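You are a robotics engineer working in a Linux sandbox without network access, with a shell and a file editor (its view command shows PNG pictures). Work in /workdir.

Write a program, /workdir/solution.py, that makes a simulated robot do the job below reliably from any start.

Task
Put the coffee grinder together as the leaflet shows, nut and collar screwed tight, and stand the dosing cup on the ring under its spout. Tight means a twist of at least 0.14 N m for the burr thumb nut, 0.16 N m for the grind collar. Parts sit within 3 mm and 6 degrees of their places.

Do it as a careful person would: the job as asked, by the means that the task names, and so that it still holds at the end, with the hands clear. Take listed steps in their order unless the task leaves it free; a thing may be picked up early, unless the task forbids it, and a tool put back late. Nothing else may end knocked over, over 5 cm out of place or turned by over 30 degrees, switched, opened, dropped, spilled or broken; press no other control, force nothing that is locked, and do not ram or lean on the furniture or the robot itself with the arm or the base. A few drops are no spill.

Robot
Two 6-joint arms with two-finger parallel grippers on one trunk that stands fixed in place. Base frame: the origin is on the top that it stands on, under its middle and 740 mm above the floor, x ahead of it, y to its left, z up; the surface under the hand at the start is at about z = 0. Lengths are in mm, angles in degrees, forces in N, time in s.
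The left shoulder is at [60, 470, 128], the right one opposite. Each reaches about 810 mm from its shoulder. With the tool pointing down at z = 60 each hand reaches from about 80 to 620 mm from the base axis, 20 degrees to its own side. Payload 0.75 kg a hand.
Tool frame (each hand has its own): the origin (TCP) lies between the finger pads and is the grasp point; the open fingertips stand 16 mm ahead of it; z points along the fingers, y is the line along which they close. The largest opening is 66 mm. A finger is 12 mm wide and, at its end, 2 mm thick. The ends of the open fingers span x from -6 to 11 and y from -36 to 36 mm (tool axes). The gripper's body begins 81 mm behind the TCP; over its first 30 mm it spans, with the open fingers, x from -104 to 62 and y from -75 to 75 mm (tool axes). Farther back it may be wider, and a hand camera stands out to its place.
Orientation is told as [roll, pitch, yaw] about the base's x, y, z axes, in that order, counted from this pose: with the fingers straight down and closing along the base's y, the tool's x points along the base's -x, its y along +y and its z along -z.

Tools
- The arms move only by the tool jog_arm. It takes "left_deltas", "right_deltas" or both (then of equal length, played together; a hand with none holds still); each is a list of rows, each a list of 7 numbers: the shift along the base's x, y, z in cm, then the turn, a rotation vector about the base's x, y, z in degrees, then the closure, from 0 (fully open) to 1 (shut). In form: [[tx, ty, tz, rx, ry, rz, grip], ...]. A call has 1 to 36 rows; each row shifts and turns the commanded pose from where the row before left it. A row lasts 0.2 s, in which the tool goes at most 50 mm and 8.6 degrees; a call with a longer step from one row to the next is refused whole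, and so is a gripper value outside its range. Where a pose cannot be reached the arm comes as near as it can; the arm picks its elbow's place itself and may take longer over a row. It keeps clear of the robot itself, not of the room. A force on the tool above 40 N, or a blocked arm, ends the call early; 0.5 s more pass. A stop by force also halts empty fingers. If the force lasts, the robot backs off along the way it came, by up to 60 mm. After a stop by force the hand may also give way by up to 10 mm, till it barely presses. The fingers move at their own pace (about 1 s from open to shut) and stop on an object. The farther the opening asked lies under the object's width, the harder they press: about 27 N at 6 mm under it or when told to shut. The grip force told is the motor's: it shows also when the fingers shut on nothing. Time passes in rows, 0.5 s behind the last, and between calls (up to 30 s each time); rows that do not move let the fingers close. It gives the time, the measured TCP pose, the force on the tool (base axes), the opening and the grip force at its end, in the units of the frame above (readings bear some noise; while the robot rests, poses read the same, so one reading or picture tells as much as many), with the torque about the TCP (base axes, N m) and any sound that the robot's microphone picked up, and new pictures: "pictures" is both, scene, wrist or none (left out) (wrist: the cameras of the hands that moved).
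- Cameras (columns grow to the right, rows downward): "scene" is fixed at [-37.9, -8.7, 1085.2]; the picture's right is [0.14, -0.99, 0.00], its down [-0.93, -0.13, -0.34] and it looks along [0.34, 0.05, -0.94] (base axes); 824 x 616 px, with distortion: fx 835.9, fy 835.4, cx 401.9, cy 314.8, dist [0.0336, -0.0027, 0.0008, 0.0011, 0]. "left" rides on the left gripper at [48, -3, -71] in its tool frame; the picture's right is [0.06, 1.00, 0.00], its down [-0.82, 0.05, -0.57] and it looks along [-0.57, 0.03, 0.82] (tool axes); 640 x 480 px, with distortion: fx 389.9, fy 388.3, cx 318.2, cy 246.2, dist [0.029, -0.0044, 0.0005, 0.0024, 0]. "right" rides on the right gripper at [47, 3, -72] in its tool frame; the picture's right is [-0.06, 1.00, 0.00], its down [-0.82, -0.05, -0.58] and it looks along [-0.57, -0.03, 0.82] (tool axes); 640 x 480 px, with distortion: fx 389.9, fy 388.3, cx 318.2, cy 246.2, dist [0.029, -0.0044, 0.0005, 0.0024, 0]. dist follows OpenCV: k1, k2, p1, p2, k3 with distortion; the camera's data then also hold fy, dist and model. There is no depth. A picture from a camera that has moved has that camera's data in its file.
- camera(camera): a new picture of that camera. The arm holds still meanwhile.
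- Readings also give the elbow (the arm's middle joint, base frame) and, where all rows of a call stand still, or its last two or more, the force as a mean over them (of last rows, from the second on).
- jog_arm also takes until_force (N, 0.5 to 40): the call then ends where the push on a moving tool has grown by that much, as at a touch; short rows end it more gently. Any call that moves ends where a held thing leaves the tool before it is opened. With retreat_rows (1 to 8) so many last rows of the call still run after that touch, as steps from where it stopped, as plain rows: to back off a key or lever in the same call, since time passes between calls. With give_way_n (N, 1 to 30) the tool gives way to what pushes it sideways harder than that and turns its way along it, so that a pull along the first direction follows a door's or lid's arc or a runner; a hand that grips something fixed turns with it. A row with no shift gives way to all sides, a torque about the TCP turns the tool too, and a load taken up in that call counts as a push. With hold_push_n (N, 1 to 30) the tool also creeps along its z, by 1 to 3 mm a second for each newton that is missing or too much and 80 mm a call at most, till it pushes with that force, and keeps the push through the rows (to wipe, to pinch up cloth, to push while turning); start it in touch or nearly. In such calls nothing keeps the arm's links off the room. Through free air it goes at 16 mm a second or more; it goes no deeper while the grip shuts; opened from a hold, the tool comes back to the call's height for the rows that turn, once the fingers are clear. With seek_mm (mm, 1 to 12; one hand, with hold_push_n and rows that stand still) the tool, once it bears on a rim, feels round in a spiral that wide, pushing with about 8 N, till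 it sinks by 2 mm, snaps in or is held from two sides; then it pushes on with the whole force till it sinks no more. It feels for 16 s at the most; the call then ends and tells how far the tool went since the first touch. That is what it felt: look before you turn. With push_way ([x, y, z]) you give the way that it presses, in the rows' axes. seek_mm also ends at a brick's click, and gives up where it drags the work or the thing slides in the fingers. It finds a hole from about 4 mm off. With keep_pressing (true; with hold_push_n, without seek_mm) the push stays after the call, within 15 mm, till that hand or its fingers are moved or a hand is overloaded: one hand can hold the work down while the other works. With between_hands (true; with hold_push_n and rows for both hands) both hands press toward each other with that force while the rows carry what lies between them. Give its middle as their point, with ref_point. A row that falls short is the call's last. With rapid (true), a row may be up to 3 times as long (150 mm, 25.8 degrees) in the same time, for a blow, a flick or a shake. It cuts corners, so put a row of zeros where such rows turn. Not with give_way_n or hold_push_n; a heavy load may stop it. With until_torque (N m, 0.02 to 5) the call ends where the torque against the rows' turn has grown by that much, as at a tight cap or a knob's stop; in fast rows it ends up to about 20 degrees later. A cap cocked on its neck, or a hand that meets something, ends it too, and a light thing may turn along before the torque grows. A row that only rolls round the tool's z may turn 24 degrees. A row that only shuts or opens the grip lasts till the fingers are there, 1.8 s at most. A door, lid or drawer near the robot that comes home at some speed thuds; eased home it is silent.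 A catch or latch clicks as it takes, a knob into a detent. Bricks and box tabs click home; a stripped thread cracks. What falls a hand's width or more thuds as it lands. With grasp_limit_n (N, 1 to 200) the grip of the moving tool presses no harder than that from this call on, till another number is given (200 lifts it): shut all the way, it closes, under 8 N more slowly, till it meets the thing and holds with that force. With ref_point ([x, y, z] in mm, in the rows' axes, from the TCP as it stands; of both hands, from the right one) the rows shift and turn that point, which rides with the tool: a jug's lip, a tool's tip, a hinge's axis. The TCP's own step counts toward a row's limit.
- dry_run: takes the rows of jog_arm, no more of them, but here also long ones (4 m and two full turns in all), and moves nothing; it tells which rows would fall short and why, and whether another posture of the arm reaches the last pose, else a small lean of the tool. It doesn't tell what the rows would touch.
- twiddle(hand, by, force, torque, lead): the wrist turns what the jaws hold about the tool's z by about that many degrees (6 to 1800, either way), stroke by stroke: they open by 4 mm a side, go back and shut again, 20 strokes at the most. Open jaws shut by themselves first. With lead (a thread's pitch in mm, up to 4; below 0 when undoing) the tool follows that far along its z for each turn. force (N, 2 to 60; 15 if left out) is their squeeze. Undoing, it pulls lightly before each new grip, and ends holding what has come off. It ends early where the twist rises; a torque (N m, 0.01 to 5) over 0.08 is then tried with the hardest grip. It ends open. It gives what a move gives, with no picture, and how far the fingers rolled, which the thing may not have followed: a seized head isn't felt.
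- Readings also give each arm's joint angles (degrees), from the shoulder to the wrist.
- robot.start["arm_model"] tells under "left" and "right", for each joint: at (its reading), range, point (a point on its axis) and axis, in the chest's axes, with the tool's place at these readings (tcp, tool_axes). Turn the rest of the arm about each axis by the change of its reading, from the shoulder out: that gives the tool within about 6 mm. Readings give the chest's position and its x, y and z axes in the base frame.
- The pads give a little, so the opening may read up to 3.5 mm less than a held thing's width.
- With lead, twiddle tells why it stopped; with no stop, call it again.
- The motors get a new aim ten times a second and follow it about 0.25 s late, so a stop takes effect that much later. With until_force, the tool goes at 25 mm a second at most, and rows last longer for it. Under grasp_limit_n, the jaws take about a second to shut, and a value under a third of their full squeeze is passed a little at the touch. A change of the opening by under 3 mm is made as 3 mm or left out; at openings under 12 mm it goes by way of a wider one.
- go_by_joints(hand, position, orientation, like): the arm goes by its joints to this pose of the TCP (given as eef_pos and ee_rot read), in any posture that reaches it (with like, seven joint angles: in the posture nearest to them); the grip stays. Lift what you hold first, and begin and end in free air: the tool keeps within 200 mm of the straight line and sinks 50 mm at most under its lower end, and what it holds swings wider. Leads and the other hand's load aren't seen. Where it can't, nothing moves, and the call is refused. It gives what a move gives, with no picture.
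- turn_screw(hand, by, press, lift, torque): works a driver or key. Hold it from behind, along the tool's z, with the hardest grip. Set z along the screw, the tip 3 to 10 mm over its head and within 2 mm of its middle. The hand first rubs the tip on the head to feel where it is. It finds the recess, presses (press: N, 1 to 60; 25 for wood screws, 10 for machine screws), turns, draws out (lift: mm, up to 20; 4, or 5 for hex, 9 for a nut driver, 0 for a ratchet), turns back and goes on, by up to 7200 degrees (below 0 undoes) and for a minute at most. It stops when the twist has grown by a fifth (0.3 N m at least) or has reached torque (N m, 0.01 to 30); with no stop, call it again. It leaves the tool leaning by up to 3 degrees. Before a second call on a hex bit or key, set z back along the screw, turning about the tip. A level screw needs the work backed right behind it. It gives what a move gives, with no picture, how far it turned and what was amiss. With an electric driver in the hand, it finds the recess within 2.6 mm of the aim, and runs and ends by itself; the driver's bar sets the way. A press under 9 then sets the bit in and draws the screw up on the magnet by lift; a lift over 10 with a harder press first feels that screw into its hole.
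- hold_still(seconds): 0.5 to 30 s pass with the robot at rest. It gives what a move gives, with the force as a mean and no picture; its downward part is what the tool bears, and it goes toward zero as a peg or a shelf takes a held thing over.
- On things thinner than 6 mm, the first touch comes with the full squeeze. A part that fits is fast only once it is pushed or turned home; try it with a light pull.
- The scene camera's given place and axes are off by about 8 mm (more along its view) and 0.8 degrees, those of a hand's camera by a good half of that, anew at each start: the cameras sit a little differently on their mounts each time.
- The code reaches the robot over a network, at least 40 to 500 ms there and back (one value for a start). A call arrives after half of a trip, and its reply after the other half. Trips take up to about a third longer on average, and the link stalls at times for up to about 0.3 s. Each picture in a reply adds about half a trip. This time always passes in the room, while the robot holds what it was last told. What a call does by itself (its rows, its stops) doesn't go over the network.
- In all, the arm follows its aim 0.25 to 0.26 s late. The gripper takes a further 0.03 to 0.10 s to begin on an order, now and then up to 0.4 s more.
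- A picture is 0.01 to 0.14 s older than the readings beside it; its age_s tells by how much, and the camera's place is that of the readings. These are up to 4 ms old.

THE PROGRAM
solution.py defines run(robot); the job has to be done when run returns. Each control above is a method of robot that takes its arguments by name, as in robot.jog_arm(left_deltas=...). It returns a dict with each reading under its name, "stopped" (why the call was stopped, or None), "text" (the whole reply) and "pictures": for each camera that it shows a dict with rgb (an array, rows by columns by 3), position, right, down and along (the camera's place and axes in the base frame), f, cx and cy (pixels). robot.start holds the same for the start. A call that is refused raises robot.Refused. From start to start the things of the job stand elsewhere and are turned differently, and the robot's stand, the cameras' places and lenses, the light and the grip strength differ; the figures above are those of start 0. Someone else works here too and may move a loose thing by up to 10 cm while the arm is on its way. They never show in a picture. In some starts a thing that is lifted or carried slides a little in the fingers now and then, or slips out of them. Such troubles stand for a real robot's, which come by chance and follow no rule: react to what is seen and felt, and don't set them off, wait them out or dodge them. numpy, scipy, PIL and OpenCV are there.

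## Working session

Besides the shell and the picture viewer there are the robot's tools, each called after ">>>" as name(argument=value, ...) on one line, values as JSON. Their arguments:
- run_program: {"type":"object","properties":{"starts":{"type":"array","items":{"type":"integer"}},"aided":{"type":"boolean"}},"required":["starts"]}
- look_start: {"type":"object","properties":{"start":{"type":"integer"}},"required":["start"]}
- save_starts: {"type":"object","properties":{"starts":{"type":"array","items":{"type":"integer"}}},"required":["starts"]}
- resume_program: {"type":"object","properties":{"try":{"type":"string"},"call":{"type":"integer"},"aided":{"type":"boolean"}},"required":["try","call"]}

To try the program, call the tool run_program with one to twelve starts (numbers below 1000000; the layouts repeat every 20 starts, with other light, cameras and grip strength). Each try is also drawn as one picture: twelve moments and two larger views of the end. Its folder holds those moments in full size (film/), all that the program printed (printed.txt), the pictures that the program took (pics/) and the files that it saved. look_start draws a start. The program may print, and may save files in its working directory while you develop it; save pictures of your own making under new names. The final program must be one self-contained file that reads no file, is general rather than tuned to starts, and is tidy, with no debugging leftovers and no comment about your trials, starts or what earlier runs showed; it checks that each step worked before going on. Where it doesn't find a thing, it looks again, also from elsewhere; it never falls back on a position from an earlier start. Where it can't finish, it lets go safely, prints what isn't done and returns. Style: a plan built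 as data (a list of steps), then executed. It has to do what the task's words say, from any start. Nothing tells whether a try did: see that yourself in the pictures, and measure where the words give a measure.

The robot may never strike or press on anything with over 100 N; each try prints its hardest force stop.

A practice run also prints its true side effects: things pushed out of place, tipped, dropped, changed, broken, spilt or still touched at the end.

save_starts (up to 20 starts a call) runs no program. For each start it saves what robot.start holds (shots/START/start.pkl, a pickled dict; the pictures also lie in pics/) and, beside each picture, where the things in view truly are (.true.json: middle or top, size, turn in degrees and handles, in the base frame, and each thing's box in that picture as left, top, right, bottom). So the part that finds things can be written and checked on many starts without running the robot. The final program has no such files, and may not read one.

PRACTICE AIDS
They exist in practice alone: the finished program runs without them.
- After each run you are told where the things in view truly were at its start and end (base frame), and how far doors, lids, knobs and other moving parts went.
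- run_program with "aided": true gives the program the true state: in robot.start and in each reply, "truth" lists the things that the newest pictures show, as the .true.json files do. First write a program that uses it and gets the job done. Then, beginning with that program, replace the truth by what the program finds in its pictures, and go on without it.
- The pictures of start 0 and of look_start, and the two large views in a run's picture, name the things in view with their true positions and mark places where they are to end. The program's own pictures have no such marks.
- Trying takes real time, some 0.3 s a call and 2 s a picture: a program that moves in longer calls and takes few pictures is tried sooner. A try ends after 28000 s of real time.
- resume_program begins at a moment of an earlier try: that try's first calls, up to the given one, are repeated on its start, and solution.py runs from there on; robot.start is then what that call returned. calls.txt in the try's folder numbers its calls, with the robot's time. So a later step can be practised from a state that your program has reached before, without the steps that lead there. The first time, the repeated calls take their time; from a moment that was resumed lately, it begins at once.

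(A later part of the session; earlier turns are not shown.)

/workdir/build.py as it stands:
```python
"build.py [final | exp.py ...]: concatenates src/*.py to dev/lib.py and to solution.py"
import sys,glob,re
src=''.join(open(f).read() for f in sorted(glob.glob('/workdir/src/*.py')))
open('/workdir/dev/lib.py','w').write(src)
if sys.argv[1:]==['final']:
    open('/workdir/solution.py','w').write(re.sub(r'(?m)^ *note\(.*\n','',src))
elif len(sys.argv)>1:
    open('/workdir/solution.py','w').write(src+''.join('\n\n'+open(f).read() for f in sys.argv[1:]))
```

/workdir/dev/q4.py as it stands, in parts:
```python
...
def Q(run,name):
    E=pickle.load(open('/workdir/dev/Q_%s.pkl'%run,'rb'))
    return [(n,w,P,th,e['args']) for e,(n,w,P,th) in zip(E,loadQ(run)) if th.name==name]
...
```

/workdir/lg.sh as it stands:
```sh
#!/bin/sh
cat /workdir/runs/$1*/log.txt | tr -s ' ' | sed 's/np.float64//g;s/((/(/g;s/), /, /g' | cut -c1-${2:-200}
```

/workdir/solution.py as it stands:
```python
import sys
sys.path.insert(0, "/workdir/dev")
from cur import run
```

```bash
cd /workdir; cat src/60_planning.py src/80_plan.py
```

```text
# ---------------------------------------------------------------- choosing postures

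PINCH = np.array([3, 0, 13.5])
TILTS = (18, 28, 8, 36, 44, 52, 62, 70, -10, -22, -32)
FALLEN_TILTS = (18, 28, 36, 44, 52, 62, 75, 90, 118, 128, -28, -44, -52, -62, -90, -128)
SPINS = np.arange(0, 360, 4)
SPUN = np.array([turn(Z, spin) for spin in SPINS])


def grip(height, tilt):
    """The tool's pose in the frame of a part that it pinches at this height."""
    return tool_pose(height * Z, 0, tilt) @ shift(-PINCH)


def off_table(poses):
    """Raises tool poses a little where the fingertips would graze the table."""
    tips = np.vstack([Fingers(20).corners(side, 0) for side in (1, -1)])
    lowest = (poses[..., 2, :3] @ tips.T).min(-1) + poses[..., 2, 3]
    return poses + np.multiply.outer(np.clip(1.3 - lowest, 0, 2.2), shift(Z) - np.eye(4))


@dataclass
class Goal:
    """Where a part may go: a way for its foot in the frame of a base, and a turn to follow there."""
    base: Thing
    way: np.ndarray
    twist: int = 0


@dataclass
class Grasp:
    """An arm and its grip, which counts from a stance: the part's frame, spun or taken from its other end."""
    arm: Arm
    stance: np.ndarray
    grip: np.ndarray

    def on(self, part):
        return off_table(part.place.pose @ self.stance @ self.grip)

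    def held(self, part):
        """The part's pose in the tool frame once the pads have centred it and squared it up."""
        pose = inv(self.arm.tool) @ part.place.pose @ self.stance
        pinch = apply(pose, part.pinch * Z) * (1, 0, 1)
        return shift(pinch) @ turn(Y, bearing(pose[[2, 0], 2])) @ shift(-part.pinch * Z)


@dataclass
class Course:
    """How an arm brings the part that it holds along a way; points are in the base's frame."""
    arm: Arm
    part: Thing
    base: Thing
    way: np.ndarray
    spin: float

    @property
    def foot(self):
        return apply(inv(self.base.place.pose) @ self.arm.tool, self.part.place.pose[:3, 3])

    def tool(self, foot, turned=0):
        return self.base.place.pose @ shift(foot) @ turn(Z, self.spin - turned) @ inv(self.part.place.pose)

    def glide(self, foot, across, along):
        if norm(self.foot - foot) > 6:
            self.arm.glide(self.tool(foot))
        self.arm.settle(self.tool(foot), self.part.place.pose[:3, 3], across, along)

    def press(self, *feet):
        self.arm.push([self.arm.joints(self.tool(foot)) for foot in feet])
        note("   press", feet[-1], "->", self.foot, self.arm.opening, self.arm.reading("force"))

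    def rub(self, foot, radius):
        self.press(*circle(foot, radius, 10)[:, :3], foot)


def planning_room(arm, part, opening):
    return Room(arm.cell.world, arm.hand, RESTING, min(opening, FULL_OPENING), [part])


def effort(arm, room, poses):
    """How awkward it is at each spin to pass through these tool poses; infinite where it cannot be done."""
    paths, efforts = arm.rig.joints(np.stack(poses, 1)), np.full(len(poses[0]), np.inf)
    reached = comfort(paths).min(1) >= 0
    paths = paths[reached]
    gaps = room.clearance(paths.reshape(-1, 6)).reshape(paths.shape[:2])
    cost = ((8 / (abs(gaps) + 1)).sum(1) + 12 / (3 + comfort(paths).min(1))
            + abs(paths[..., [3, 5]]).max(1).sum(1) / (90 * DEG)
            + sum(4 * np.exp(-(norm(paths - snag).min(1) / (25 * DEG)) ** 2) for snag in arm.snags))
    efforts[reached] = np.where(gaps.min(1) >= 1, cost, np.inf)
    return efforts


def efforts_round(arm, room, base, feet, hold):
    """The efforts of taking a part's foot through points of a base's frame, and of backing off."""
    poses = [base.place.pose @ shift(foot) @ SPUN @ hold for foot in feet]
    return effort(arm, room, poses + [poses[-1] @ shift(-back * Z) for back in (12, BACK)])


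def best_grasp(arm, part, hold):
    """The easiest stance at which to take a part with this grip, as (effort, grasp)."""
    stances = np.concatenate([end @ SPUN for end in part.shape.ends[:1 if upright(part.place.pose) else None]])
    poses = off_table(part.place.pose @ stances @ hold)
    efforts = effort(arm, planning_room(arm, part, part.width + 18),
                     [poses @ shift(-back * Z) for back in (0, 12, BACK, 60)] + [shift(LIFT * Z) @ poses])
    return efforts.min(), Grasp(arm, stances[efforts.argmin()], hold)


def best_course(arm, part, hold, goals):
    """The easiest goal and spin for a part that is held with this grip, as (effort, course)."""
    room, options = planning_room(arm, part, part.width + 7), [(np.inf, None)]
    for goal in goals:
        ending = efforts_round(arm, room, goal.base, goal.way[-1:], hold)
        efforts = np.mean([np.roll(ending, k) for k in range(1 + goal.twist // SPINS[1])], axis=0)
        if np.isfinite(efforts).any():
            efforts = (efforts + efforts_round(arm, room, goal.base, goal.way, hold)) / 2
            options.append((efforts.min(), Course(arm, part, goal.base, goal.way, SPINS[efforts.argmin()])))
    return min(options, key=itemgetter(0))


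def choose_grasp(cell, part, goals):
    """The easiest grasp from which the same hand can bring a part to one of the goals, or None."""
    best, chosen = np.inf, None
    tilts, height = (TILTS, part.pinch) if upright(part.place.pose) else (FALLEN_TILTS, part.pinch + 2)
    for tilt, arm in product(tilts, cell.arms.values()):
        hold = grip(height, tilt)
        taking, grasp = best_grasp(arm, part, hold)
        total = taking + abs(tilt - TILTS[0]) / 10
        if total < best and (total := total + best_course(arm, part, hold, goals)[0]) < best:
            best, chosen = total, grasp
    note("  grasp", part.name, best, chosen and (chosen.arm.hand, round(bearing(-chosen.grip[[2, 0], 2] * (1, -1))), chosen.on(part)[:3, 2]))
    return chosen


def free_spots(world, part):
    """Some clear spots on the table that both arms reach."""
    room = Room(world, "left", RESTING, FULL_OPENING, [part])
    spots = np.array(list(product(range(120, 500, 15), range(-300, 301, 15), [0])), float)
    gaps = np.minimum(room.distance(spots + 20 * Z) - part.shape.widest, 130)
    cost = np.max([norm(spots - rig.shoulder) for rig in world.rigs.values()], axis=0) - 2 * gaps
    cost[gaps < 35], chosen = np.inf, []
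    while len(chosen) < 4 and np.isfinite(cost.min()):
        chosen.append(spots[cost.argmin()])
        cost[norm(spots - chosen[-1]) < 70] = np.inf
    return chosen


def table_goals(world, part):
    """Lists of goals on the table: standing, then leaning and lying with the top towards the robot."""
    spots = free_spots(world, part)
    for lean, yaws in ((0, [0]), (60, [135, 180, 225]), (90, [135, 180, 225])):
        poses = [shift(spot) @ resting(part.shape, turn(Z, yaw) @ turn(Y, lean)) for spot in spots for yaw in yaws]
        yield [Goal(Thing("table", None, []).put(pose, None), np.outer((LIFT, 6, 1.5), pose[2, :3])) for pose in poses]


@dataclass
class Stroke:
    """The spins about the grinder's axis through which an arm turns a part that sits at this height."""
    arm: Arm
    grip: np.ndarray
    spins: np.ndarray
    height: float
    spin: float = None

    def tool(self, spin):
        return self.arm.cell.world.grinder.place.pose @ shift(self.height * Z) @ turn(Z, spin) @ self.grip

    def postures(self, first, last):
        self.spin = last
        spins = np.linspace(first, last, 2 + int(abs(last - first) / 6))[1:]
        return [self.arm.joints(self.tool(spin)) for spin in spins]

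    def twists(self, split=1):
        """Turns step by step, and yields the twist after each step."""
        spins = np.linspace(*self.spins[[0, -1]], 1 + split * (len(self.spins) - 1))
        for first, last in zip(spins, spins[1:]):
            self.arm.push(self.postures(first, last), 20)
            yield self.arm.reading("ft_torque")[2]


def best_stroke(cell, part, height, end):
    """The longest stroke for a part whose foot goes down the grinder's axis from a height to its end."""
    options = []
    for tilt, arm in product((0, 10, 20, 28, 36, 44, 52), cell.arms.values()):
        room, hold = planning_room(arm, part, part.width + 10), grip(part.pinch, tilt)
        efforts = efforts_round(arm, room, cell.world.grinder, np.outer((end, height), Z), hold)
        for start in range(len(SPINS)):
            run = np.roll(efforts[::-1], start + 1)[:71]
            count = np.cumprod(run < np.min(efforts) + 4).sum()
            if count > 8:
                stroke = Stroke(arm, hold, SPINS[start] - SPINS[:count:2], height)
                options.append((count / 2 - tilt / 7 - run[:count].mean(), stroke))
    if not options:
        raise Trouble(f"neither arm can turn the {part.name}")
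    return max(options, key=itemgetter(0))[1]


VIEW_OPTIONS = sorted(product((0, 40, 90, 160), range(-180, 180, 20), (0, -12, 12, -24, 24, -40)),
                      key=lambda option: abs(np.array(option)) @ (1 / 35, 1 / 30, 1 / 12))


def viewpoint(arm, target, distance, yaw, tilt):
    """The free posture nearest to this view from which the camera sees a target, or None."""
    room = arm.room()
    for farther, turned, tipped in VIEW_OPTIONS:
        pose = tool_pose(0 * Z, yaw + turned, tilt + tipped)
        camera = pose @ arm.rig.mount
        q = arm.rig.joints(shift(target - apply(camera, (distance + farther) * Z)) @ pose)
        if comfort(q) >= 0 and room.clearance(q)[0] > 28:
            if room.distance(target - np.outer(range(50, int(distance + farther), 10), camera[:3, 2])).min() > 3:
                return q
    return None


# ---------------------------------------------------------------- the plan

@dataclass
class Step:
    task: str
    skill: object
    part: str = None
    details: tuple = ()


def pocket(index):
    return Seat(Grinder.POCKETS[index] + Grinder.POCKET_FLOOR * Z, Grinder.SEAT, Grinder.SEAT)


NUT_THREAD = Thread(Seat(168.3 * Z, Grinder.SHAFT_TOP, Grinder.SHAFT_TOP), end=161, pitch=1.25, rise=.075, steps=9)
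COLLAR_THREAD = Thread(Seat(141.5 * Z, Grinder.SEAT, 176), end=137, pitch=1.5, rise=.22, steps=2)

PLAN = [
    Step("calibrate the cameras", wake),
    Step("find the grinder and its parts", take_stock),
    Step("put the first spring into its pocket", insert, "spring 1", (pocket(0),)),
    Step("put the second spring into its pocket", insert, "spring 2", (pocket(1),)),
    Step("put the third spring into its pocket", insert, "spring 3", (pocket(2),)),
    Step("slide the cone burr onto the shaft", insert, "cone burr",
         (Seat(Grinder.FLOOR * Z, Grinder.SHAFT_TOP, Grinder.SHAFT_TOP),)),
    Step("screw the thumb nut tight on the shaft", screw_on, "thumb nut", (NUT_THREAD,)),
    Step("set the ring burr on the springs", insert, "ring burr", (Seat(139 * Z, Grinder.SEAT, 176),)),
    Step("screw the collar tight over the ring burr", screw_on, "collar", (COLLAR_THREAD,)),
    Step("put the hopper into the collar", insert, "hopper", (Seat(176.6 * Z, 188.5, 188.5),)),
    Step("put the lid on the hopper", insert, "lid", (Seat(237.4 * Z, 244.5, 244.5),)),
    Step("stand the cup on the ring under the spout", stand_cup, "cup"),
]


def regain(cell):
    """After a mishap: notes what has left a hand."""
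    for arm in cell.arms.values():
        part = arm.load
        if part and not arm.grips(part):
            forget(part, apply(arm.tool, PINCH))
            arm.set_opening(FULL_OPENING)


def perform(cell, step, tries=8):
    """Carries out a step, with new tries after mishaps; returns the last trouble, or None."""
    part = [cell.world.things[step.part]] if step.part else []
    for attempt in range(tries):
        try:
            note("==", step.task, "t", cell.reply["t"])
            regain(cell)
            for arm in cell.arms.values():
                if arm.load and attempt % 3 == 2:
                    set_down(arm, arm.load)
            if part:
                recover_place(cell, cell.world.grinder)
            step.skill(cell, *part, *step.details)
            return None
        except Trouble as trouble:
            note("TROUBLE", trouble)
            last = trouble
    return last


def clear_hands(cell):
    """Sets down whatever is still held, and takes both arms to rest."""
    regain(cell)
    for arm in cell.arms.values():
        with suppress(Trouble):
            if arm.load:
                set_down(arm, arm.load)
        with suppress(Trouble):
            arm.rest()


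def run(robot):
    cell = Cell(robot)
    for number, step in enumerate(PLAN):
        trouble = perform(cell, step)
        if trouble:
            print(f"Not done, as {trouble}: " + "; ".join(step.task for step in PLAN[number:]))
            break
    else:
        print("The grinder is assembled and the cup stands under its spout.")
    clear_hands(cell)
```

```bash
cd /workdir; cat src/70_skills.py
```

```text
# ---------------------------------------------------------------- looking

SURVEY = [((260, 380), -10, -10), ((440, 470), -150, 0), ((440, 470), -70, 0), ((370, 180), 60, 0),
          ((370, 180), -15, 0), ((370, 180), -90, 0), ((260, 120), -200, 0), ((110, 240), -30, -10),
          ((110, 240), -80, -10)]


def wake(cell):
    """Takes both arms to rest, and learns from its own fingers how each camera is mounted."""
    for arm in cell.arms.values():
        arm.anchor()
        arm.move([np.r_[arm.q[0], RESTING[arm.hand][1:]], RESTING[arm.hand]])
    for arm in cell.arms.values():
        place = Place(Fingers(0), np.eye(4), spread(.02, .02, .02, .02), hand=arm.hand)
        for opening, depths in ((FULL_OPENING, (-12, -6, 0, 6, 12)), (20, (0,))):
            arm.set_opening(opening)
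            picture = cell.snapshot(arm)
            seen, covariance = cell.world.expect(picture, place)
            fit = locate(picture, Fingers(arm.opening), [shift(d * Z) @ seen for d in depths], covariance, keep=5)
            note("  fingers", arm.hand, fit and fit.support)
            if fit and fit.support > .45:
                cell.world.record(picture, place, fit)
                cell.world.adjust()
        arm.set_opening(FULL_OPENING)


def survey(cell, twist):
    """Pictures of the whole table; the twist varies the views."""
    pictures = []
    for arm in cell.arms.values():
        arm.other.rest()
        side = SIDE[arm.hand]
        for (x, y), yaw, tilt in SURVEY:
            postures = [arm.rig.joints(tool_pose([x, y * side, z], (yaw + twist) * side, tilt)) for z in (320, 370)]
            for q in [q for q in postures if comfort(q) >= 0 and arm.room().clearance(q)[0] > 30][:1]:
                arm.travel(q)
                pictures.append(cell.picture(arm))
        arm.rest()
    return pictures


def pictures_around(cell, spot, distance):
    """Pictures of the table around a spot, from several sides."""
    pictures = []
    for arm in cell.arms.values():
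        heading = bearing(spot - arm.rig.shoulder)
        for turned in (-60, 0, 60) if norm(spot - arm.rig.shoulder) < 400 + distance * 1.2 else ():
            arm.other.rest()
            q = viewpoint(arm, spot * (1, 1, 0), distance, heading + turned, 0)
            if q is not None:
                arm.travel(q)
                pictures.append(cell.picture(arm))
    return pictures


def forget(thing, spot):
    note("  FORGET", thing.name, spot)
    thing.place, thing.last_spot = None, spot


def rule_out(thing):
    """Takes a thing off the map, and distrusts the spot from then on."""
    thing.misses += (thing.middle,)
    forget(thing, thing.middle)


def recover_place(cell, thing):
    """Seeks a thing that is not on the map: near where it last was, then all over the table."""
    if thing.place:
        return
    last = thing.last_spot
    searches = [(partial(pictures_around, cell, last, 330), 180)] * bool(last.any())
    searches += [(partial(survey, cell, twist), 1000) for twist in (20, -25)]
    for search, within in searches:
        pictures = search()
        for _ in range(3):
            if not find(cell.world, pictures, thing, last, within):
                break
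            spot = thing.middle
            if find(cell.world, pictures_around(cell, spot, 190 + thing.shape.radius), thing, spot, 40):
                note("  FOUND", thing.name, thing.middle, thing.place.pose[:3, 2], truth(cell, thing))
                return
            thing.misses += (spot,)
    raise Trouble(f"the {thing.name} is nowhere to be seen")


def view(arm, things, target, distance, yaw, tilt):
    """Looks at things from near this view; tells for each whether it shows."""
    q = viewpoint(arm, target, distance, yaw, tilt)
    if q is None:
        return [None] * len(things)
    arm.travel(q)
    return arm.cell.look(arm, *things)


def take_stock(cell):
    """Maps the table, and the grinder from close by."""
    world = cell.world
    pictures = survey(cell, 0)
    if not find(world, pictures, world.grinder):
        pictures += survey(cell, 20)
    for thing in world.things.values():
        if not thing.place:
            find(world, pictures, thing)
    if not world.grinder.place:
        raise Trouble("the grinder is nowhere to be seen")
    find_wall(world, pictures)
    note("MAP", world.wall, [(t.name, t.place and t.place.pose[:2, 3].round()) for t in world.things.values()])
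    del pictures
    for thing in world.things.values():
        if thing.width:
            recover_place(cell, thing)
    for arm in cell.arms.values():
        arm.other.rest()
        for turned, distance, tilt in ((-45, 260, 20), (45, 260, 20), (0, 230, 40)):
            target = apply(world.grinder.place.pose, Grinder.SEAT * Z)
            view(arm, [world.grinder], target, distance, bearing(target - arm.rig.shoulder) + turned, tilt)


# ---------------------------------------------------------------- taking and setting down

def pick(cell, part, grasp):
    arm = grasp.arm
    arm.other.rest()
    arm.set_opening(FULL_OPENING)
    pose = grasp.on(part)
    yaw, tilt = bearing(pose[:3, 1]) - 90, np.arcsin(pose[2, 0]) / -DEG
    side = np.sign((bearing(part.middle - arm.rig.shoulder) - yaw + 180) % 360 - 179.9)
    shown = [view(arm, [part], part.middle, distance + part.width / 2, yaw + side * turned, max(tilt, 0))[0]
             for turned, distance in ((55, 190), (0, 160))]
    there = any(shown) and shown[-1] is not False
    if there:
        arm.set_opening(part.width + 18)
        arm.approach(grasp.on(part))
        there = cell.look(arm, part) != [False]
    if there:
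        arm.glide(grasp.on(part))
        cell.look(arm, part)
        arm.settle(grasp.on(part), PINCH, .7, 1)
        arm.set_opening(0, grasp_limit_n=part.squeeze)
        note("  grip", arm.opening, arm.reading("gripper_force"), truth(cell, part))
    if not (there and arm.grips(part)):
        arm.set_opening(part.width + 18)
        arm.withdraw()
        rule_out(part)
        raise Trouble(f"the {part.name} is not where it was")
    part.hold(arm.hand, grasp.held(part), .6, 1)
    cell.look(arm, part)
    arm.rise(LIFT)
    check_hold(arm, part)
    note("  held", arm.opening, truth(cell, part))


def check_hold(arm, part, *others):
    """Feels whether the part is still in the hand, and looks how it sits there."""
    if not arm.grips(part):
        raise Trouble(f"the {part.name} has slipped from the {arm.hand} hand")
    return arm.cell.look(arm, *others, part)


def let_go(arm, part):
    """Opens the fingers, leaving the part where it is, and backs the hand off."""
    pose = arm.tool @ part.place.pose
    arm.push([arm.q])
    arm.set_opening(part.width + 7)
    part.put(pose, SEATED, LOOSE)
    arm.glide(arm.tool @ shift(-BACK * Z))


def set_down(arm, part):
    """Puts the held part on a free spot of the table, as nearly upright as the grip allows."""
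    options = (best_course(arm, part, inv(part.place.pose), goals) for goals in table_goals(arm.cell.world, part))
    course = next((course for effort, course in options if np.isfinite(effort)), None)
    if course is None:
        raise Trouble(f"there is no place to set the {part.name} down")
    high, low, spot = course.way
    note("SET DOWN", part.name, course.base.place.pose[:3, 3], course.base.place.pose[:3, 2])
    arm.travel(arm.joints(course.tool(high)))
    check_hold(arm, part)
    course.glide(low, 2, 1.5)
    course.press(spot - 4 * unit(low))
    check_hold(arm, part)
    let_go(arm, part)
    if upright(course.base.place.pose):
        part.put(shift(part.place.pose[:3, 3] * (1, 1, 0)), spread(3, .2, .2, .01))
    else:
        arm.withdraw()
        forget(part, part.middle)


def fetch(cell, part, goals):
    """Gets a part into a hand that can bring it to one of the goals, by way of the table if need be."""
    for _ in range(4):
        recover_place(cell, part)
        if not part.place.hand:
            grasps = (choose_grasp(cell, part, some) for some in (goals, *table_goals(cell.world, part)))
            grasp = next(filter(None, grasps), None)
            if grasp is None:
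                rule_out(part)
                raise Trouble(f"neither hand can take the {part.name}")
            pick(cell, part, grasp)
        arm = cell.arms[part.place.hand]
        effort, course = best_course(arm, part, inv(part.place.pose), goals)
        if np.isfinite(effort):
            return course
        set_down(arm, part)
    raise Trouble(f"neither hand can bring the {part.name} to its place")


# ---------------------------------------------------------------- fitting parts

@dataclass
class Seat:
    """A part's place in the grinder's frame. Its foot passes a loose mouth, then the rim of the close fit."""
    foot: np.ndarray
    rim: float
    mouth: float

    def at(self, height):
        return np.r_[self.foot[:2], height]

    def goals(self, grinder, twist=0):
        heights = (grinder.shape.height + 25, self.mouth + 7, self.foot[2])
        return [Goal(grinder, np.array([self.at(z) for z in heights]), twist)]


def jostle(thing):
    """Allows for a small slide of a thing that has been touched."""
    thing.put(thing.place.pose, spread(1, .01, .01, .5))


def line_up(cell, course, foot):
    """Holds a part over its place, measures it against the grinder with both cameras, and brings it near."""
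    arm, part, grinder = course.arm, course.part, cell.world.grinder
    arm.other.rest()
    arm.travel(arm.joints(course.tool(course.way[0])))
    shown = check_hold(arm, part, grinder)[:1]
    target = apply(grinder.place.pose, (course.way[0] + foot) / 2)
    heading = bearing(target - arm.other.rig.shoulder)
    to_closing_line = (bearing(arm.tool[:3, 1]) - heading + 90) % 180 - 90
    arm.other.set_opening(FULL_OPENING)
    shown += view(arm.other, [grinder, part], target, 220, heading + to_closing_line / 2, 35)[:1]
    arm.other.rest()
    if not any(shown):
        forget(grinder, target)
        raise Trouble("the grinder is not where it was")
    course.glide(foot, 1.5, 2)
    check_hold(arm, part, grinder)
    note("  lined up", course.foot, shown, truth(cell, part))


def feel_in(course):
    """Lets the robot feel for the opening that the part stands on."""
    arm = course.arm
    arm.play([arm.aim] * 10, hold_push_n=8, seek_mm=5, push_way=[0, 0, -1])
    arm.aim, arm.anchored = arm.lead(arm.q, 0), False
    note("   seek ->", course.foot, [l for l in arm.cell.reply["text"].split("\n") if not l.startswith(("left", "right", "chest", "t:"))])


def lower(cell, course, seat):
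    """Works a part down into its seat. Where it stalls it is rubbed about, and at last the robot feels for the way."""
    arm, part, depth, stalls = course.arm, course.part, seat.foot[2], 0
    deep_enough = depth + np.clip((seat.rim - depth) / 3, 2.5, 5)
    line_up(cell, course, seat.at(seat.mouth + 7))
    course.glide(seat.at(seat.rim + 2.5), .45, 1)
    while (height := course.foot[2]) > (deep_enough if stalls else depth + 1) and stalls < 5:
        target = max(height - 7, depth - 3)
        if stalls:
            course.rub(seat.at(target - stalls), .7 * stalls)
        else:
            course.press(seat.at(target))
        if course.foot[2] > max((height + target) / 2, depth + 1):
            stalls += 1
            check_hold(arm, part)
    if course.foot[2] > deep_enough:
        feel_in(course)
    check_hold(arm, part)
    jostle(cell.world.grinder)
    note("  lowered", course.foot, stalls, truth(cell, part))
    if course.foot[2] > deep_enough:
        arm.snags.append(arm.q)
        arm.rise(course.way[0][2] - course.foot[2])
        raise Trouble(f"the {part.name} does not go in")


def glances(arm, things, target):
    """Looks at things from where the hand is, then from other sides; yields what each picture shows."""
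    yield arm.cell.look(arm, *things)
    for each, turned in product((arm, arm.other), (45, -45)):
        each.other.rest()
        each.set_opening(FULL_OPENING)
        yield view(each, things, target, 170, bearing(target - each.rig.shoulder) + turned, 25)


def confirm(cell, arm, part, foot):
    """Checks that a part sits at its place, and counts it to the grinder from then on."""
    grinder = cell.world.grinder
    part.put(grinder.place.pose @ shift(foot), SEATED, None if isinstance(part.shape, Coil) else LOOSE)
    arm.set_opening(FULL_OPENING)
    seen = False
    for _, shown in glances(arm, [grinder, part], part.middle):
        placed, seen = inv(grinder.place.pose) @ part.place.pose, seen or shown
        note("  confirm", part.name, shown, placed[:3, 3] - foot, between(placed[:3, 2], Z), truth(cell, part))
        if shown and norm(placed[:3, 3] - foot) < 2.8 and between(placed[:3, 2], Z) < 6:
            grinder.shape.add(part.shape, foot)
            part.place = None
            return
    if not seen:
        forget(part, part.middle)
    raise Trouble(f"the {part.name} does not sit right")


def insert(cell, part, seat):
    course = fetch(cell, part, seat.goals(cell.world.grinder))
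    lower(cell, course, seat)
    let_go(course.arm, part)
    confirm(cell, course.arm, part, seat.foot)


# ---------------------------------------------------------------- screwing

@dataclass
class Thread:
    """A thread on the grinder's axis. It is tight once the twist is up by rise over so many steps."""
    start: Seat
    end: float
    pitch: float
    rise: float
    steps: int


FIRST_TURN = 96


def start_thread(cell, part, thread):
    """Sets a part on its thread, gives it a first turn and pulls to see that it has caught."""
    seat = thread.start
    course = fetch(cell, part, seat.goals(cell.world.grinder, FIRST_TURN))
    arm = course.arm
    if seat.rim - seat.foot[2] > 3:
        lower(cell, course, seat)
    else:
        line_up(cell, course, seat.at(seat.mouth + 7))
        course.glide(seat.at(seat.rim + 2.5), .45, 1)
        course.press(seat.foot - 3 * Z)
        course.rub(seat.foot - 3 * Z, 1.2)
    arm.anchor()
    foot = course.foot
    arm.push([arm.joints(course.tool(foot - 3 * Z, angle)) for angle in range(6, FIRST_TURN + 1, 6)])
    note("   turned", course.foot, arm.opening)
    course.spin -= FIRST_TURN
    course.press(course.foot + 10 * Z)
    jostle(cell.world.grinder)
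    check_hold(arm, part)
    note("   pulled", course.foot, truth(cell, part))
    if course.foot[2] > seat.foot[2] + 3.5:
        arm.rise(course.way[0][2] - course.foot[2])
        raise Trouble(f"the {part.name} has not caught its thread")
    let_go(arm, part)
    part.put(cell.world.grinder.place.pose @ shift(seat.foot), SEATED, LOOSE)


def height_on_axis(cell, part):
    """How high a part sits on the grinder's axis; infinite if it is elsewhere."""
    if not part.place or part.place.hand:
        return np.inf
    placed = inv(cell.world.grinder.place.pose) @ part.place.pose
    return placed[2, 3] if norm(placed[:2, 3]) < 4 and between(placed[:3, 2], Z) < 12 else np.inf


def take_up(cell, part, thread, stroke):
    """Takes a new grip on a part that is on its thread, at the start of a stroke."""
    arm, grinder = stroke.arm, cell.world.grinder
    jostle(grinder)
    part.put(grinder.place.pose @ shift(stroke.height * Z), SEATED, LOOSE)
    shown = cell.look(arm, grinder, part)[1]
    note("   ", truth(cell, part))
    if shown is False:
        forget(part, part.place.pose[:3, 3])
    if height_on_axis(cell, part) < thread.start.rim + 2:
        stroke.height = max(height_on_axis(cell, part), thread.end)
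        arm.settle(stroke.tool(stroke.spins[0]), PINCH, .8, 1.2)
        arm.set_opening(0, grasp_limit_n=part.squeeze)
        if arm.grips(part):
            return
    arm.set_opening(part.width + 10)
    raise Trouble(f"the {part.name} is not on its thread")


def bites(stroke, thread, usual, rises, split):
    """Turns step by step, and stops where the twist has risen over its usual values."""
    for twist, easy in zip(stroke.twists(split), np.repeat(usual, split)):
        rises.append(twist - easy)
        if sum(rises[-thread.steps:]) > thread.rise * thread.steps:
            note("  BITE", np.array(rises[-thread.steps:]))
            rises.clear()
            return True
    note("  rises", np.array(rises[-len(usual) * split:]))
    return False


def tighten(cell, part, thread):
    """Turns a part down its thread, stroke by stroke, until the twist has risen in two grips."""
    stroke = best_stroke(cell, part, height_on_axis(cell, part), thread.end)
    arm, first, last = stroke.arm, *stroke.spins[[0, -1]]
    note("STROKE", arm.hand, between(stroke.grip[:3, 2], -Z), first - last)
    arm.other.rest()
    arm.set_opening(part.width + 10)
    arm.approach(stroke.tool(first))
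    cell.look(arm, cell.world.grinder, part)
    arm.glide(stroke.tool(first))
    easy, rises, tight, sink = [list(stroke.twists())], [], 0, thread.pitch * (first - last) / 360
    for _ in range(int(2 * (stroke.height - thread.end) / sink) + 8):
        arm.move(stroke.postures(stroke.spin, first))
        take_up(cell, part, thread, stroke)
        left, usual = stroke.height - thread.end, np.median(easy, axis=0)
        if left > sink + 1.5 and len(easy) > 2:
            arm.push(stroke.postures(first, last), 20)
        elif bites(stroke, thread, usual, rises, 2 if tight else 1):
            tight += left < sink + 1
        elif left > sink and not tight:
            easy.append(usual + rises[-len(usual):])
        note("  stroke", stroke.height, apply(inv(cell.world.grinder.place.pose) @ arm.tool, PINCH), arm.opening, arm.reading("gripper_force"), truth(cell, part))
        arm.set_opening(part.width + 10)
        if tight >= 2 and left < 1:
            jostle(cell.world.grinder)
            arm.glide(arm.tool @ shift(-BACK * Z))
            confirm(cell, arm, part, thread.end * Z)
            return
        stroke.height = max(stroke.height - sink, thread.end)
    raise Trouble(f"the {part.name} does not come tight")


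def screw_on(cell, part, thread):
    if height_on_axis(cell, part) > thread.start.rim + 2:
        start_thread(cell, part, thread)
    tighten(cell, part, thread)


# ---------------------------------------------------------------- the cup

def cup_goals(cell, cup):
    """The ways in under the spout that are clear for the cup."""
    grinder, room = cell.world.grinder, planning_room(cell.arms["left"], cup, FULL_OPENING)
    over, ways = Grinder.RING + 5 * Z, []
    for side in (-Y, X, -X, unit(X - Y), unit(-X - Y)):
        way = np.array([over + 55 * side + 30 * Z, over + 55 * side, over + 28 * side, over, Grinder.RING])
        if room.distance(apply(grinder.place.pose, way[:3, None] + cup.shape.skin)).min() > 3:
            ways.append(way)
    return [Goal(grinder, way) for way in ways]


def stand_cup(cell, cup):
    course = fetch(cell, cup, cup_goals(cell, cup))
    line_up(cell, course, course.way[1])
    course.glide(course.way[-2], 1, 1.5)
    check_hold(course.arm, cup, cell.world.grinder)
    course.glide(course.way[-2] - 2 * Z, .6, 1)
    course.press(Grinder.RING - 3 * Z)
    check_hold(course.arm, cup)
    let_go(course.arm, cup)
    confirm(cell, course.arm, cup, Grinder.RING)
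```

```bash
cd /workdir; cat dev/q1.py dev/q4.py dev/q2.py dev/rq.py exp/topple.py; cat lf.sh ev.sh; ls runs | tail -20
```

```text
from t0 import *
import lib,io
lib.note=lambda *a:None
class U(pickle.Unpickler):
    def find_class(s,m,n):return getattr(lib,n) if m.startswith('cur') else super().find_class(m,n)
def loadQ(run):
    for e in pickle.load(open('/workdir/dev/Q_%s.pkl'%run,'rb')):
        w=U(io.BytesIO(e['world'])).load();P=[]
        for t,fresh in zip(w.things.values(),inventory()):
            if t.name!='grinder':
                t.shape=fresh.shape
                if t.place:t.place.shape=t.shape
        for d in e['pics']:
            p=Picture(Lazy(d['data']),d['hand'],d['joints']);p.free=np.unpackbits(d['free']).reshape(480,640);p.truth=d['truth'];P.append(p)
        yield e['n'],w,P,w.things[e['name']]
if __name__=='__main__':
  ims=[]
  for run in sys.argv[1:]:
    for n,w,P,th in loadQ(run):
        T={(tuple(t['centre']),t['tilt'],t.get('yaw')) for p in P for t in p.truth or [] if t['name']=='burr spring' and t['tilt']>20}
        print(run,n,len(P),th.last_spot,T)
        if len(T)!=1 or len(P)>6:continue
        th.place=None;c=np.array(list(T)[0][0])
        S=Search(w,P,th,th.shape);F=[f for f in S.best(th.shape.rests,8) if norm(apply(f[1],th.shape.centre)-c)<10 and not upright(f[1])]
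        for con,pose in F[:1]:
            pl=at_rest(th,pose);R=[]
            for p in showing(w,P,th,pl)[:5]:
                f=w.fit(p,th,pl)
                if f:
                    wd=winding(p,th.shape,f.pose,w.blockers(p,th));R.append((norm(f.pose[:3,3]).round(),round(f.support/wd,2),round(wd,2),f.count))
                    if len(ims)<18:ims.append(show(p,th.shape,f.pose,size=260))
            print('   ',round(con,2),apply(pose,th.shape.centre)-c,' '.join('%d:%.2f*%.2f(%d)'%r for r in R))
  mont(ims,6,'/workdir/pics/a.png')
"q4.py RUN name k: the k-th stored search for a thing, with crops around its true place"
from q1 import *
lib.note=lambda *a:print(*[round(float(x),2) if isinstance(x,(float,np.floating)) else x for x in a])
def Q(run,name):
    E=pickle.load(open('/workdir/dev/Q_%s.pkl'%run,'rb'))
    return [(n,w,P,th,e['args']) for e,(n,w,P,th) in zip(E,loadQ(run)) if th.name==name]
def crop(w,p,c,size=260,mm=70,S=None):
    s=apply(inv(w.camera(p)),c);u=p.project(s);k=size/(mm*390/s[2]);M=np.array([[-k,0,size/2+k*u[0]],[0,-k,size/2+k*u[1]]])
    im=(255*(p.rgb[...,::-1]/255.)**.7).astype(np.uint8) if S is None else np.array([(0,0,0),(200,0,0),(0,120,0),(255,255,255)],np.uint8)[S]
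    return cv2.warpAffine(im,M,(size,size),flags=cv2.INTER_CUBIC if S is None else cv2.INTER_NEAREST)
if __name__=='__main__':
    ims=[]
    for arg in sys.argv[1:]:
        run,name,k,*c=arg.split(',');n,w,P,th,a=Q('035_start'+run,name)[int(k)];c=np.array(c,float);print(run,name,n,len(P),a)
        ok=find(w,P,th,*a);th.place=None;S=Search(w,P,th,th.shape)
        ims+=([crop(w,p,c) for p in P]+[np.zeros((260,260,3),np.uint8)]*6)[:6]+([crop(w,p,c,S=m) for p,_,m in S.views]+[np.zeros((260,260,3),np.uint8)]*6)[:6]
    mont(ims,6,'/workdir/pics/a.png')
from q1 import *
ims=[]
for run in sys.argv[1:]:
    last=None
    for n,w,P,th in loadQ(run):
        if n==last or not P:continue
        last=n;t=time.time();ok=find(w,P,th,th.last_spot,180 if len(P)<=6 else 1000)
        T=[t for p in P for t in p.truth or [] if th.name.split()[0] in t['name']]
        if not ok or not T:print(run,n,len(P),ok,len(T));continue
        t0=min(T,key=lambda t:norm(th.middle-t['centre']))
        print(run,n,len(P),th.name,th.middle-t0['centre'],'tilt',round(between(th.place.pose[:3,2],Z)),t0['tilt'],'yaw',round(bearing(th.place.pose[:3,2])),t0.get('yaw'),round(time.time()-t,1))
        S=showing(w,P,th,th.place);S.sort(key=lambda p:norm(w.expect(p,th.place)[0][:3,3]))
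        if norm(w.expect(S[0],th.place)[0][:3,3])<260:ims+=[show(p,th.shape,w.expect(p,th.place)[0],size=260) for p in S[:3]]
mont(ims[:24],6,'/workdir/pics/a.png')
"rq.py RUN module [max]: replays a run and stores the state at each find(fallen=True)"
import sys,os,pickle,importlib;sys.path.insert(0,'/workdir/dev');os.chdir('/tmp')
import t0,numpy as np
M=importlib.import_module(sys.argv[2]);s,C=t0.loadlog(sys.argv[1]);MAX=int(sys.argv[3]) if len(sys.argv)>3 else 8
class End(Exception):pass
class R:
    start=s;Refused=KeyError;n=0
    def __getattr__(self,name):
        def f(**kw):
            if R.n>=len(C) or C[R.n]['name']!=name:raise End
            R.n+=1;return C[R.n-1]['r']
        return f
out=[];old=M.find;op=M.Cell.picture
def picture(c,arm):
    p=op(c,arm);p.data=dict(C[R.n-1]['r']['pictures'][arm.hand]);p.truth=C[R.n-1]['r'].get('truth');return p
def find(w,pictures,thing,*a,**k):
    if k.get('fallen') or len(a)>1:
        out.append(dict(n=R.n,world=pickle.dumps(w),name=thing.name,args=a,pics=[dict(data=p.data,hand=p.hand,joints=p.joints,free=np.packbits(p.free),truth=p.truth) for p in pictures]))
        if len(out)>=MAX:raise End
    return old(w,pictures,thing,*a,**k)
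M.find=find;M.Cell.picture=picture;M.keep=lambda *a:None
try:M.go(R())
except End:pass
pickle.dump(out,open('/workdir/dev/Q_%s.pkl'%sys.argv[1],'wb'));print(len(out),R.n,len(C))
# test harness: each part is let go once, tipped over, just after its first lift
DROPPED=set();_pick=pick
def pick(cell,part,grasp):
    _pick(cell,part,grasp);arm=grasp.arm
    if part.name in DROPPED:return
    DROPPED.add(part.name);dice=np.random.default_rng(int(abs(arm.q[0])*1e4));room=arm.room();low=apply(arm.tool@part.place.pose,part.shape.centre)
    for ang in [*dice.permutation([-65,65]),*dice.permutation([-50,50]),*dice.permutation([-35,35]),0]:
        pose=shift(-15*Z)@shift(low)@turn(arm.tool[:3,1],ang)@shift(-low)@arm.tool
        try:path=arm.line(pose)
        except Trouble:continue
        if comfort(np.array(path)).min()>0 and room.clearance(path).min()>6:break
    arm.move(path,20);arm.set_opening(part.width+8);arm.play([arm.aim]*6);arm.withdraw();arm.set_opening(part.width-6)
    cell.call('camera',camera='scene');T=[(t['centre'],t['tilt']) for t in cell.reply.get('truth') or [] if KIND.get(t['name'])==KD(part) and norm(np.array(t['centre'][:2])-low[:2])<150]
    note('DROP',part.name,ang,low,T);keep(cell,'d'+part.name.replace(' ',''))
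    raise Trouble('dropped')
def go(rec):
    cell=Cell(rec)
    for number,step in enumerate(PLAN):
        trouble=perform(cell,step)
        if trouble:
            print("Not done",step.task,trouble)
            if step.part and 'spring' in step.part:clear_hands(cell);continue
            break
    else:print("done")
    clear_hands(cell)
#!/bin/sh
# lf.sh RUN [width]: the log without vision details
./lg.sh $1 ${2:-150} | grep -v "^ follow\|^ same\|^ track\|^ load\|^ settle\|^ -\?[0-9]"
#!/bin/sh
# ev.sh RUN: the unusual events of each start
for d in /workdir/runs/$1*; do r=$(basename $d); echo "#### $r $(grep -m1 ' grip ' $d/log.txt | cut -c1-18) $(tail -1 $d/log.txt | cut -c1-40)"; ./lg.sh $r ${2:-150} | grep "TROUBLE\|DROP\|FOUND\|FORGET\|SLID\|STOP\|seek ->\|^ moved\|BITE\|STROKE\|SET DOWN\|REFUSED\|Error\|Traceback" | sed 's/\["\(left\|right\) joints.*//;s/, .stopped in.*//' ; done
033_start47
033_start48
033_start49
034_start66
034_start67
034_start68
034_start69
034_start71
034_start72
034_start73
034_start76
034_start77
034_start78
034_start79
035_start81
035_start82
035_start83
035_start84
035_start87
035_start91
```

```bash
cd /workdir; python3 build.py; cd dev; export OMP_NUM_THREADS=1; ../lg.sh 035_start81 170 | grep -n "DROP\|FOUND\|FORGET\|TROUBLE" | head -30; python3 - <<'E'
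from q4 import *
for run,name in (('81','spring 3'),('82','spring 1'),('81','cone burr'),('82','cone burr')):
    L=Q('035_start'+run,name)
    print(run,name,[(n,len(P),np.round(a[0]).tolist(),a[1]) for n,w,P,th,a in L][:5])
E
```

```text
70:DROP spring 1 65 [134.58 215.71 57.72] [([272.0, 194.0, 13.0], 0, ([151.0, 153.0, 5.0], 90)]
72:TROUBLE dropped
74: FORGET spring 1 [137.81 206.42 76.11]
86: FOUND spring 1 [148. 150.83 4.88] [-0.21 0.98 -0. ] T: inG true [-210.6 39.1 5. ] est [-210.5 38. 3.6] tilt 90 yaw 11.0
113:TROUBLE the left hand does not get to the spot
124: FORGET spring 1 [170.39 195.65 12.9 ]
125:TROUBLE the spring 1 is not where it was
137: FOUND spring 1 [168.55 195.87 4.97] [ 0.93 0.37 -0. ] T: inG true [-212.3 86.9 5. ] est [-213.9 87.5 2.9] tilt 90 yaw 115.0
190:DROP spring 2 65 [292.8 322.2 58.39] [([272.0, 194.0, 13.0], 0)]
192:TROUBLE dropped
194: FORGET spring 2 [277.12 316.57 69.49]
214: FOUND spring 2 [397.71 541.78 5.02] [-0.96 0.27 0. ] T: est-true [-0.3 -1.2 0. ] tilt 90 yaw -102.0
224:TROUBLE the left hand does not get to the spot
236:TROUBLE the left hand does not get to the spot
287:DROP spring 3 0 [269.39 191.03 59.04] [([256.0, 212.0, 5.0], 90)]
289:TROUBLE dropped
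291: FORGET spring 3 [268.03 191.68 51.45]
347:TROUBLE the spring 3 is nowhere to be seen
381:TROUBLE the spring 3 is nowhere to be seen
414:TROUBLE the spring 3 is nowhere to be seen
448:TROUBLE the spring 3 is nowhere to be seen
482:TROUBLE the spring 3 is nowhere to be seen
515:TROUBLE the spring 3 is nowhere to be seen
559:TROUBLE the spring 3 is nowhere to be seen
574:DROP cone burr 35 [156.98 24.32 62.27] [([164.0, 31.0, 11.0], 98)]
576:TROUBLE dropped
578: FORGET cone burr [145.24 45.19 79.45]
675: FOUND cone burr [351.4 -13.69 13.83] [ 0.86 -0.5 -0.13] T: inG true [-141.9 -62.5 11. ] est [46.1 -9.2 13.1] tilt 98 yaw -11.0
680: FORGET cone burr [351.4 -13.69 13.83]
681:TROUBLE neither hand can take the cone burr
81 spring 3 [(406, 6, [268.0, 192.0, 51.0], 180), (413, 3, [252.0, 210.0, 5.0], 40), (413, 6, [268.0, 192.0, 51.0], 180), (419, 3, [252.0, 210.0, 5.0], 40), (419, 6, [268.0, 192.0, 51.0], 180)]
82 spring 1 [(100, 6, [232.0, 261.0, 68.0], 180), (107, 3, [271.0, 183.0, 5.0], 40), (107, 6, [232.0, 261.0, 68.0], 180), (113, 3, [273.0, 183.0, 5.0], 40), (113, 6, [232.0, 261.0, 68.0], 180)]
81 cone burr [(1036, 6, [145.0, 45.0, 79.0], 180), (1050, 6, [161.0, 29.0, 11.0], 40), (1050, 6, [145.0, 45.0, 79.0], 180), (1064, 6, [160.0, 30.0, 11.0], 40), (1064, 6, [145.0, 45.0, 79.0], 180)]
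82 cone burr [(947, 6, [382.0, 173.0, 84.0], 180), (954, 3, [387.0, 152.0, 12.0], 40), (954, 6, [382.0, 173.0, 84.0], 180), (960, 3, [387.0, 152.0, 12.0], 40), (960, 6, [382.0, 173.0, 84.0], 180)]
```

```bash
cd /workdir/dev; export OMP_NUM_THREADS=1; python3 q4.py "81,spring 3,1,256,212,5" "82,spring 1,1,271,183,5" "81,cone burr,1,164,31,11" 2>&1 | cut -c1-200
```

```text
81 spring 3 413 3 (array([252.02, 210.2 ,   4.88]), 40)
     spring 3 0.26 [256.21 214.52   0.  ] [0. 0. 1.] 0.4 0 [0.45 0.38 0.51]
     spring 3 0.45 [255.23 197.95   4.99] [-0.16  0.99  0.  ] 0.44 0 [0.36 0.57 0.54]
     spring 3 0.3 [273.58 206.24   4.99] [-0.93  0.36  0.  ] 0.2 0 [0.21 0.21 0.26]
     spring 3 0.3 [249.11 203.9    4.99] [0.96 0.27 0.  ] 0.19 0 [0.2  0.25 0.2 ]
     spring 3 0.27 [232.47 221.5    4.99] [ 0.98 -0.22  0.  ] 0.2 0 [0.19 0.26 0.22]
82 spring 1 107 3 (array([271.03, 183.39,   5.17]), 40)
     spring 1 0.21 [269.52 186.56   0.  ] [0. 0. 1.] 0.43 0 [0.5  0.22 0.67]
     spring 1 0.48 [268.71 171.19   4.99] [0.06 1.   0.  ] 0.49 0 [0.67]
     spring 1 0.43 [291.99 177.89   4.99] [-0.99 -0.11  0.  ] 0.24 0 [0.24 0.27 0.3 ]
     spring 1 0.41 [265.78 175.48   4.99] [ 1.   -0.03  0.  ] 0.25 0 [0.29 0.28 0.29]
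     spring 1 0.33 [273.26 191.44   4.99] [-0.97  0.23  0.  ] 0.26 0 [0.38 0.23 0.3 ]
81 cone burr 1050 6 (array([161.18,  29.13,  10.55]), 40)
     cone burr 0.35 [154.6   24.11   0.  ] [0. 0. 1.] 0.34 0 [0.28 0.41 0.33 0.4  0.35]
     cone burr 0.52 [145.1   34.74  13.4 ] [ 0.66 -0.74 -0.13] 0.35 0 [0.3  0.39 0.36 0.37 0.39]
     cone burr 0.5 [163.06  12.27  13.4 ] [-0.29  0.95 -0.13] 0.28 0 [0.39 0.26 0.23 0.28 0.29]
     cone burr 0.5 [170.07  13.7   13.4 ] [-0.81  0.57 -0.13] 0.3 0 [0.35 0.37 0.29 0.33 0.26]
     cone burr 0.46 [142.49  21.32  13.4 ] [ 0.99  0.1  -0.13] 0.31 0 [0.33 0.27 0.33 0.33 0.34]
     cone burr 0.45 [161.79  44.55  13.4 ] [ 0.05 -0.99 -0.13] 0.35 0 [0.26 0.28 0.51 0.36 0.43]
     cone burr 0.35 [172.94  40.3   13.4 ] [-0.97 -0.2  -0.13] 0.34 0 [0.54 0.44 0.18 0.28 0.31]
     cone burr 0.29 [155.22  29.29  34.6 ] [ 0. -0. -1.] 0.34 0 [0.42 0.46 0.33 0.29 0.3 ]
```

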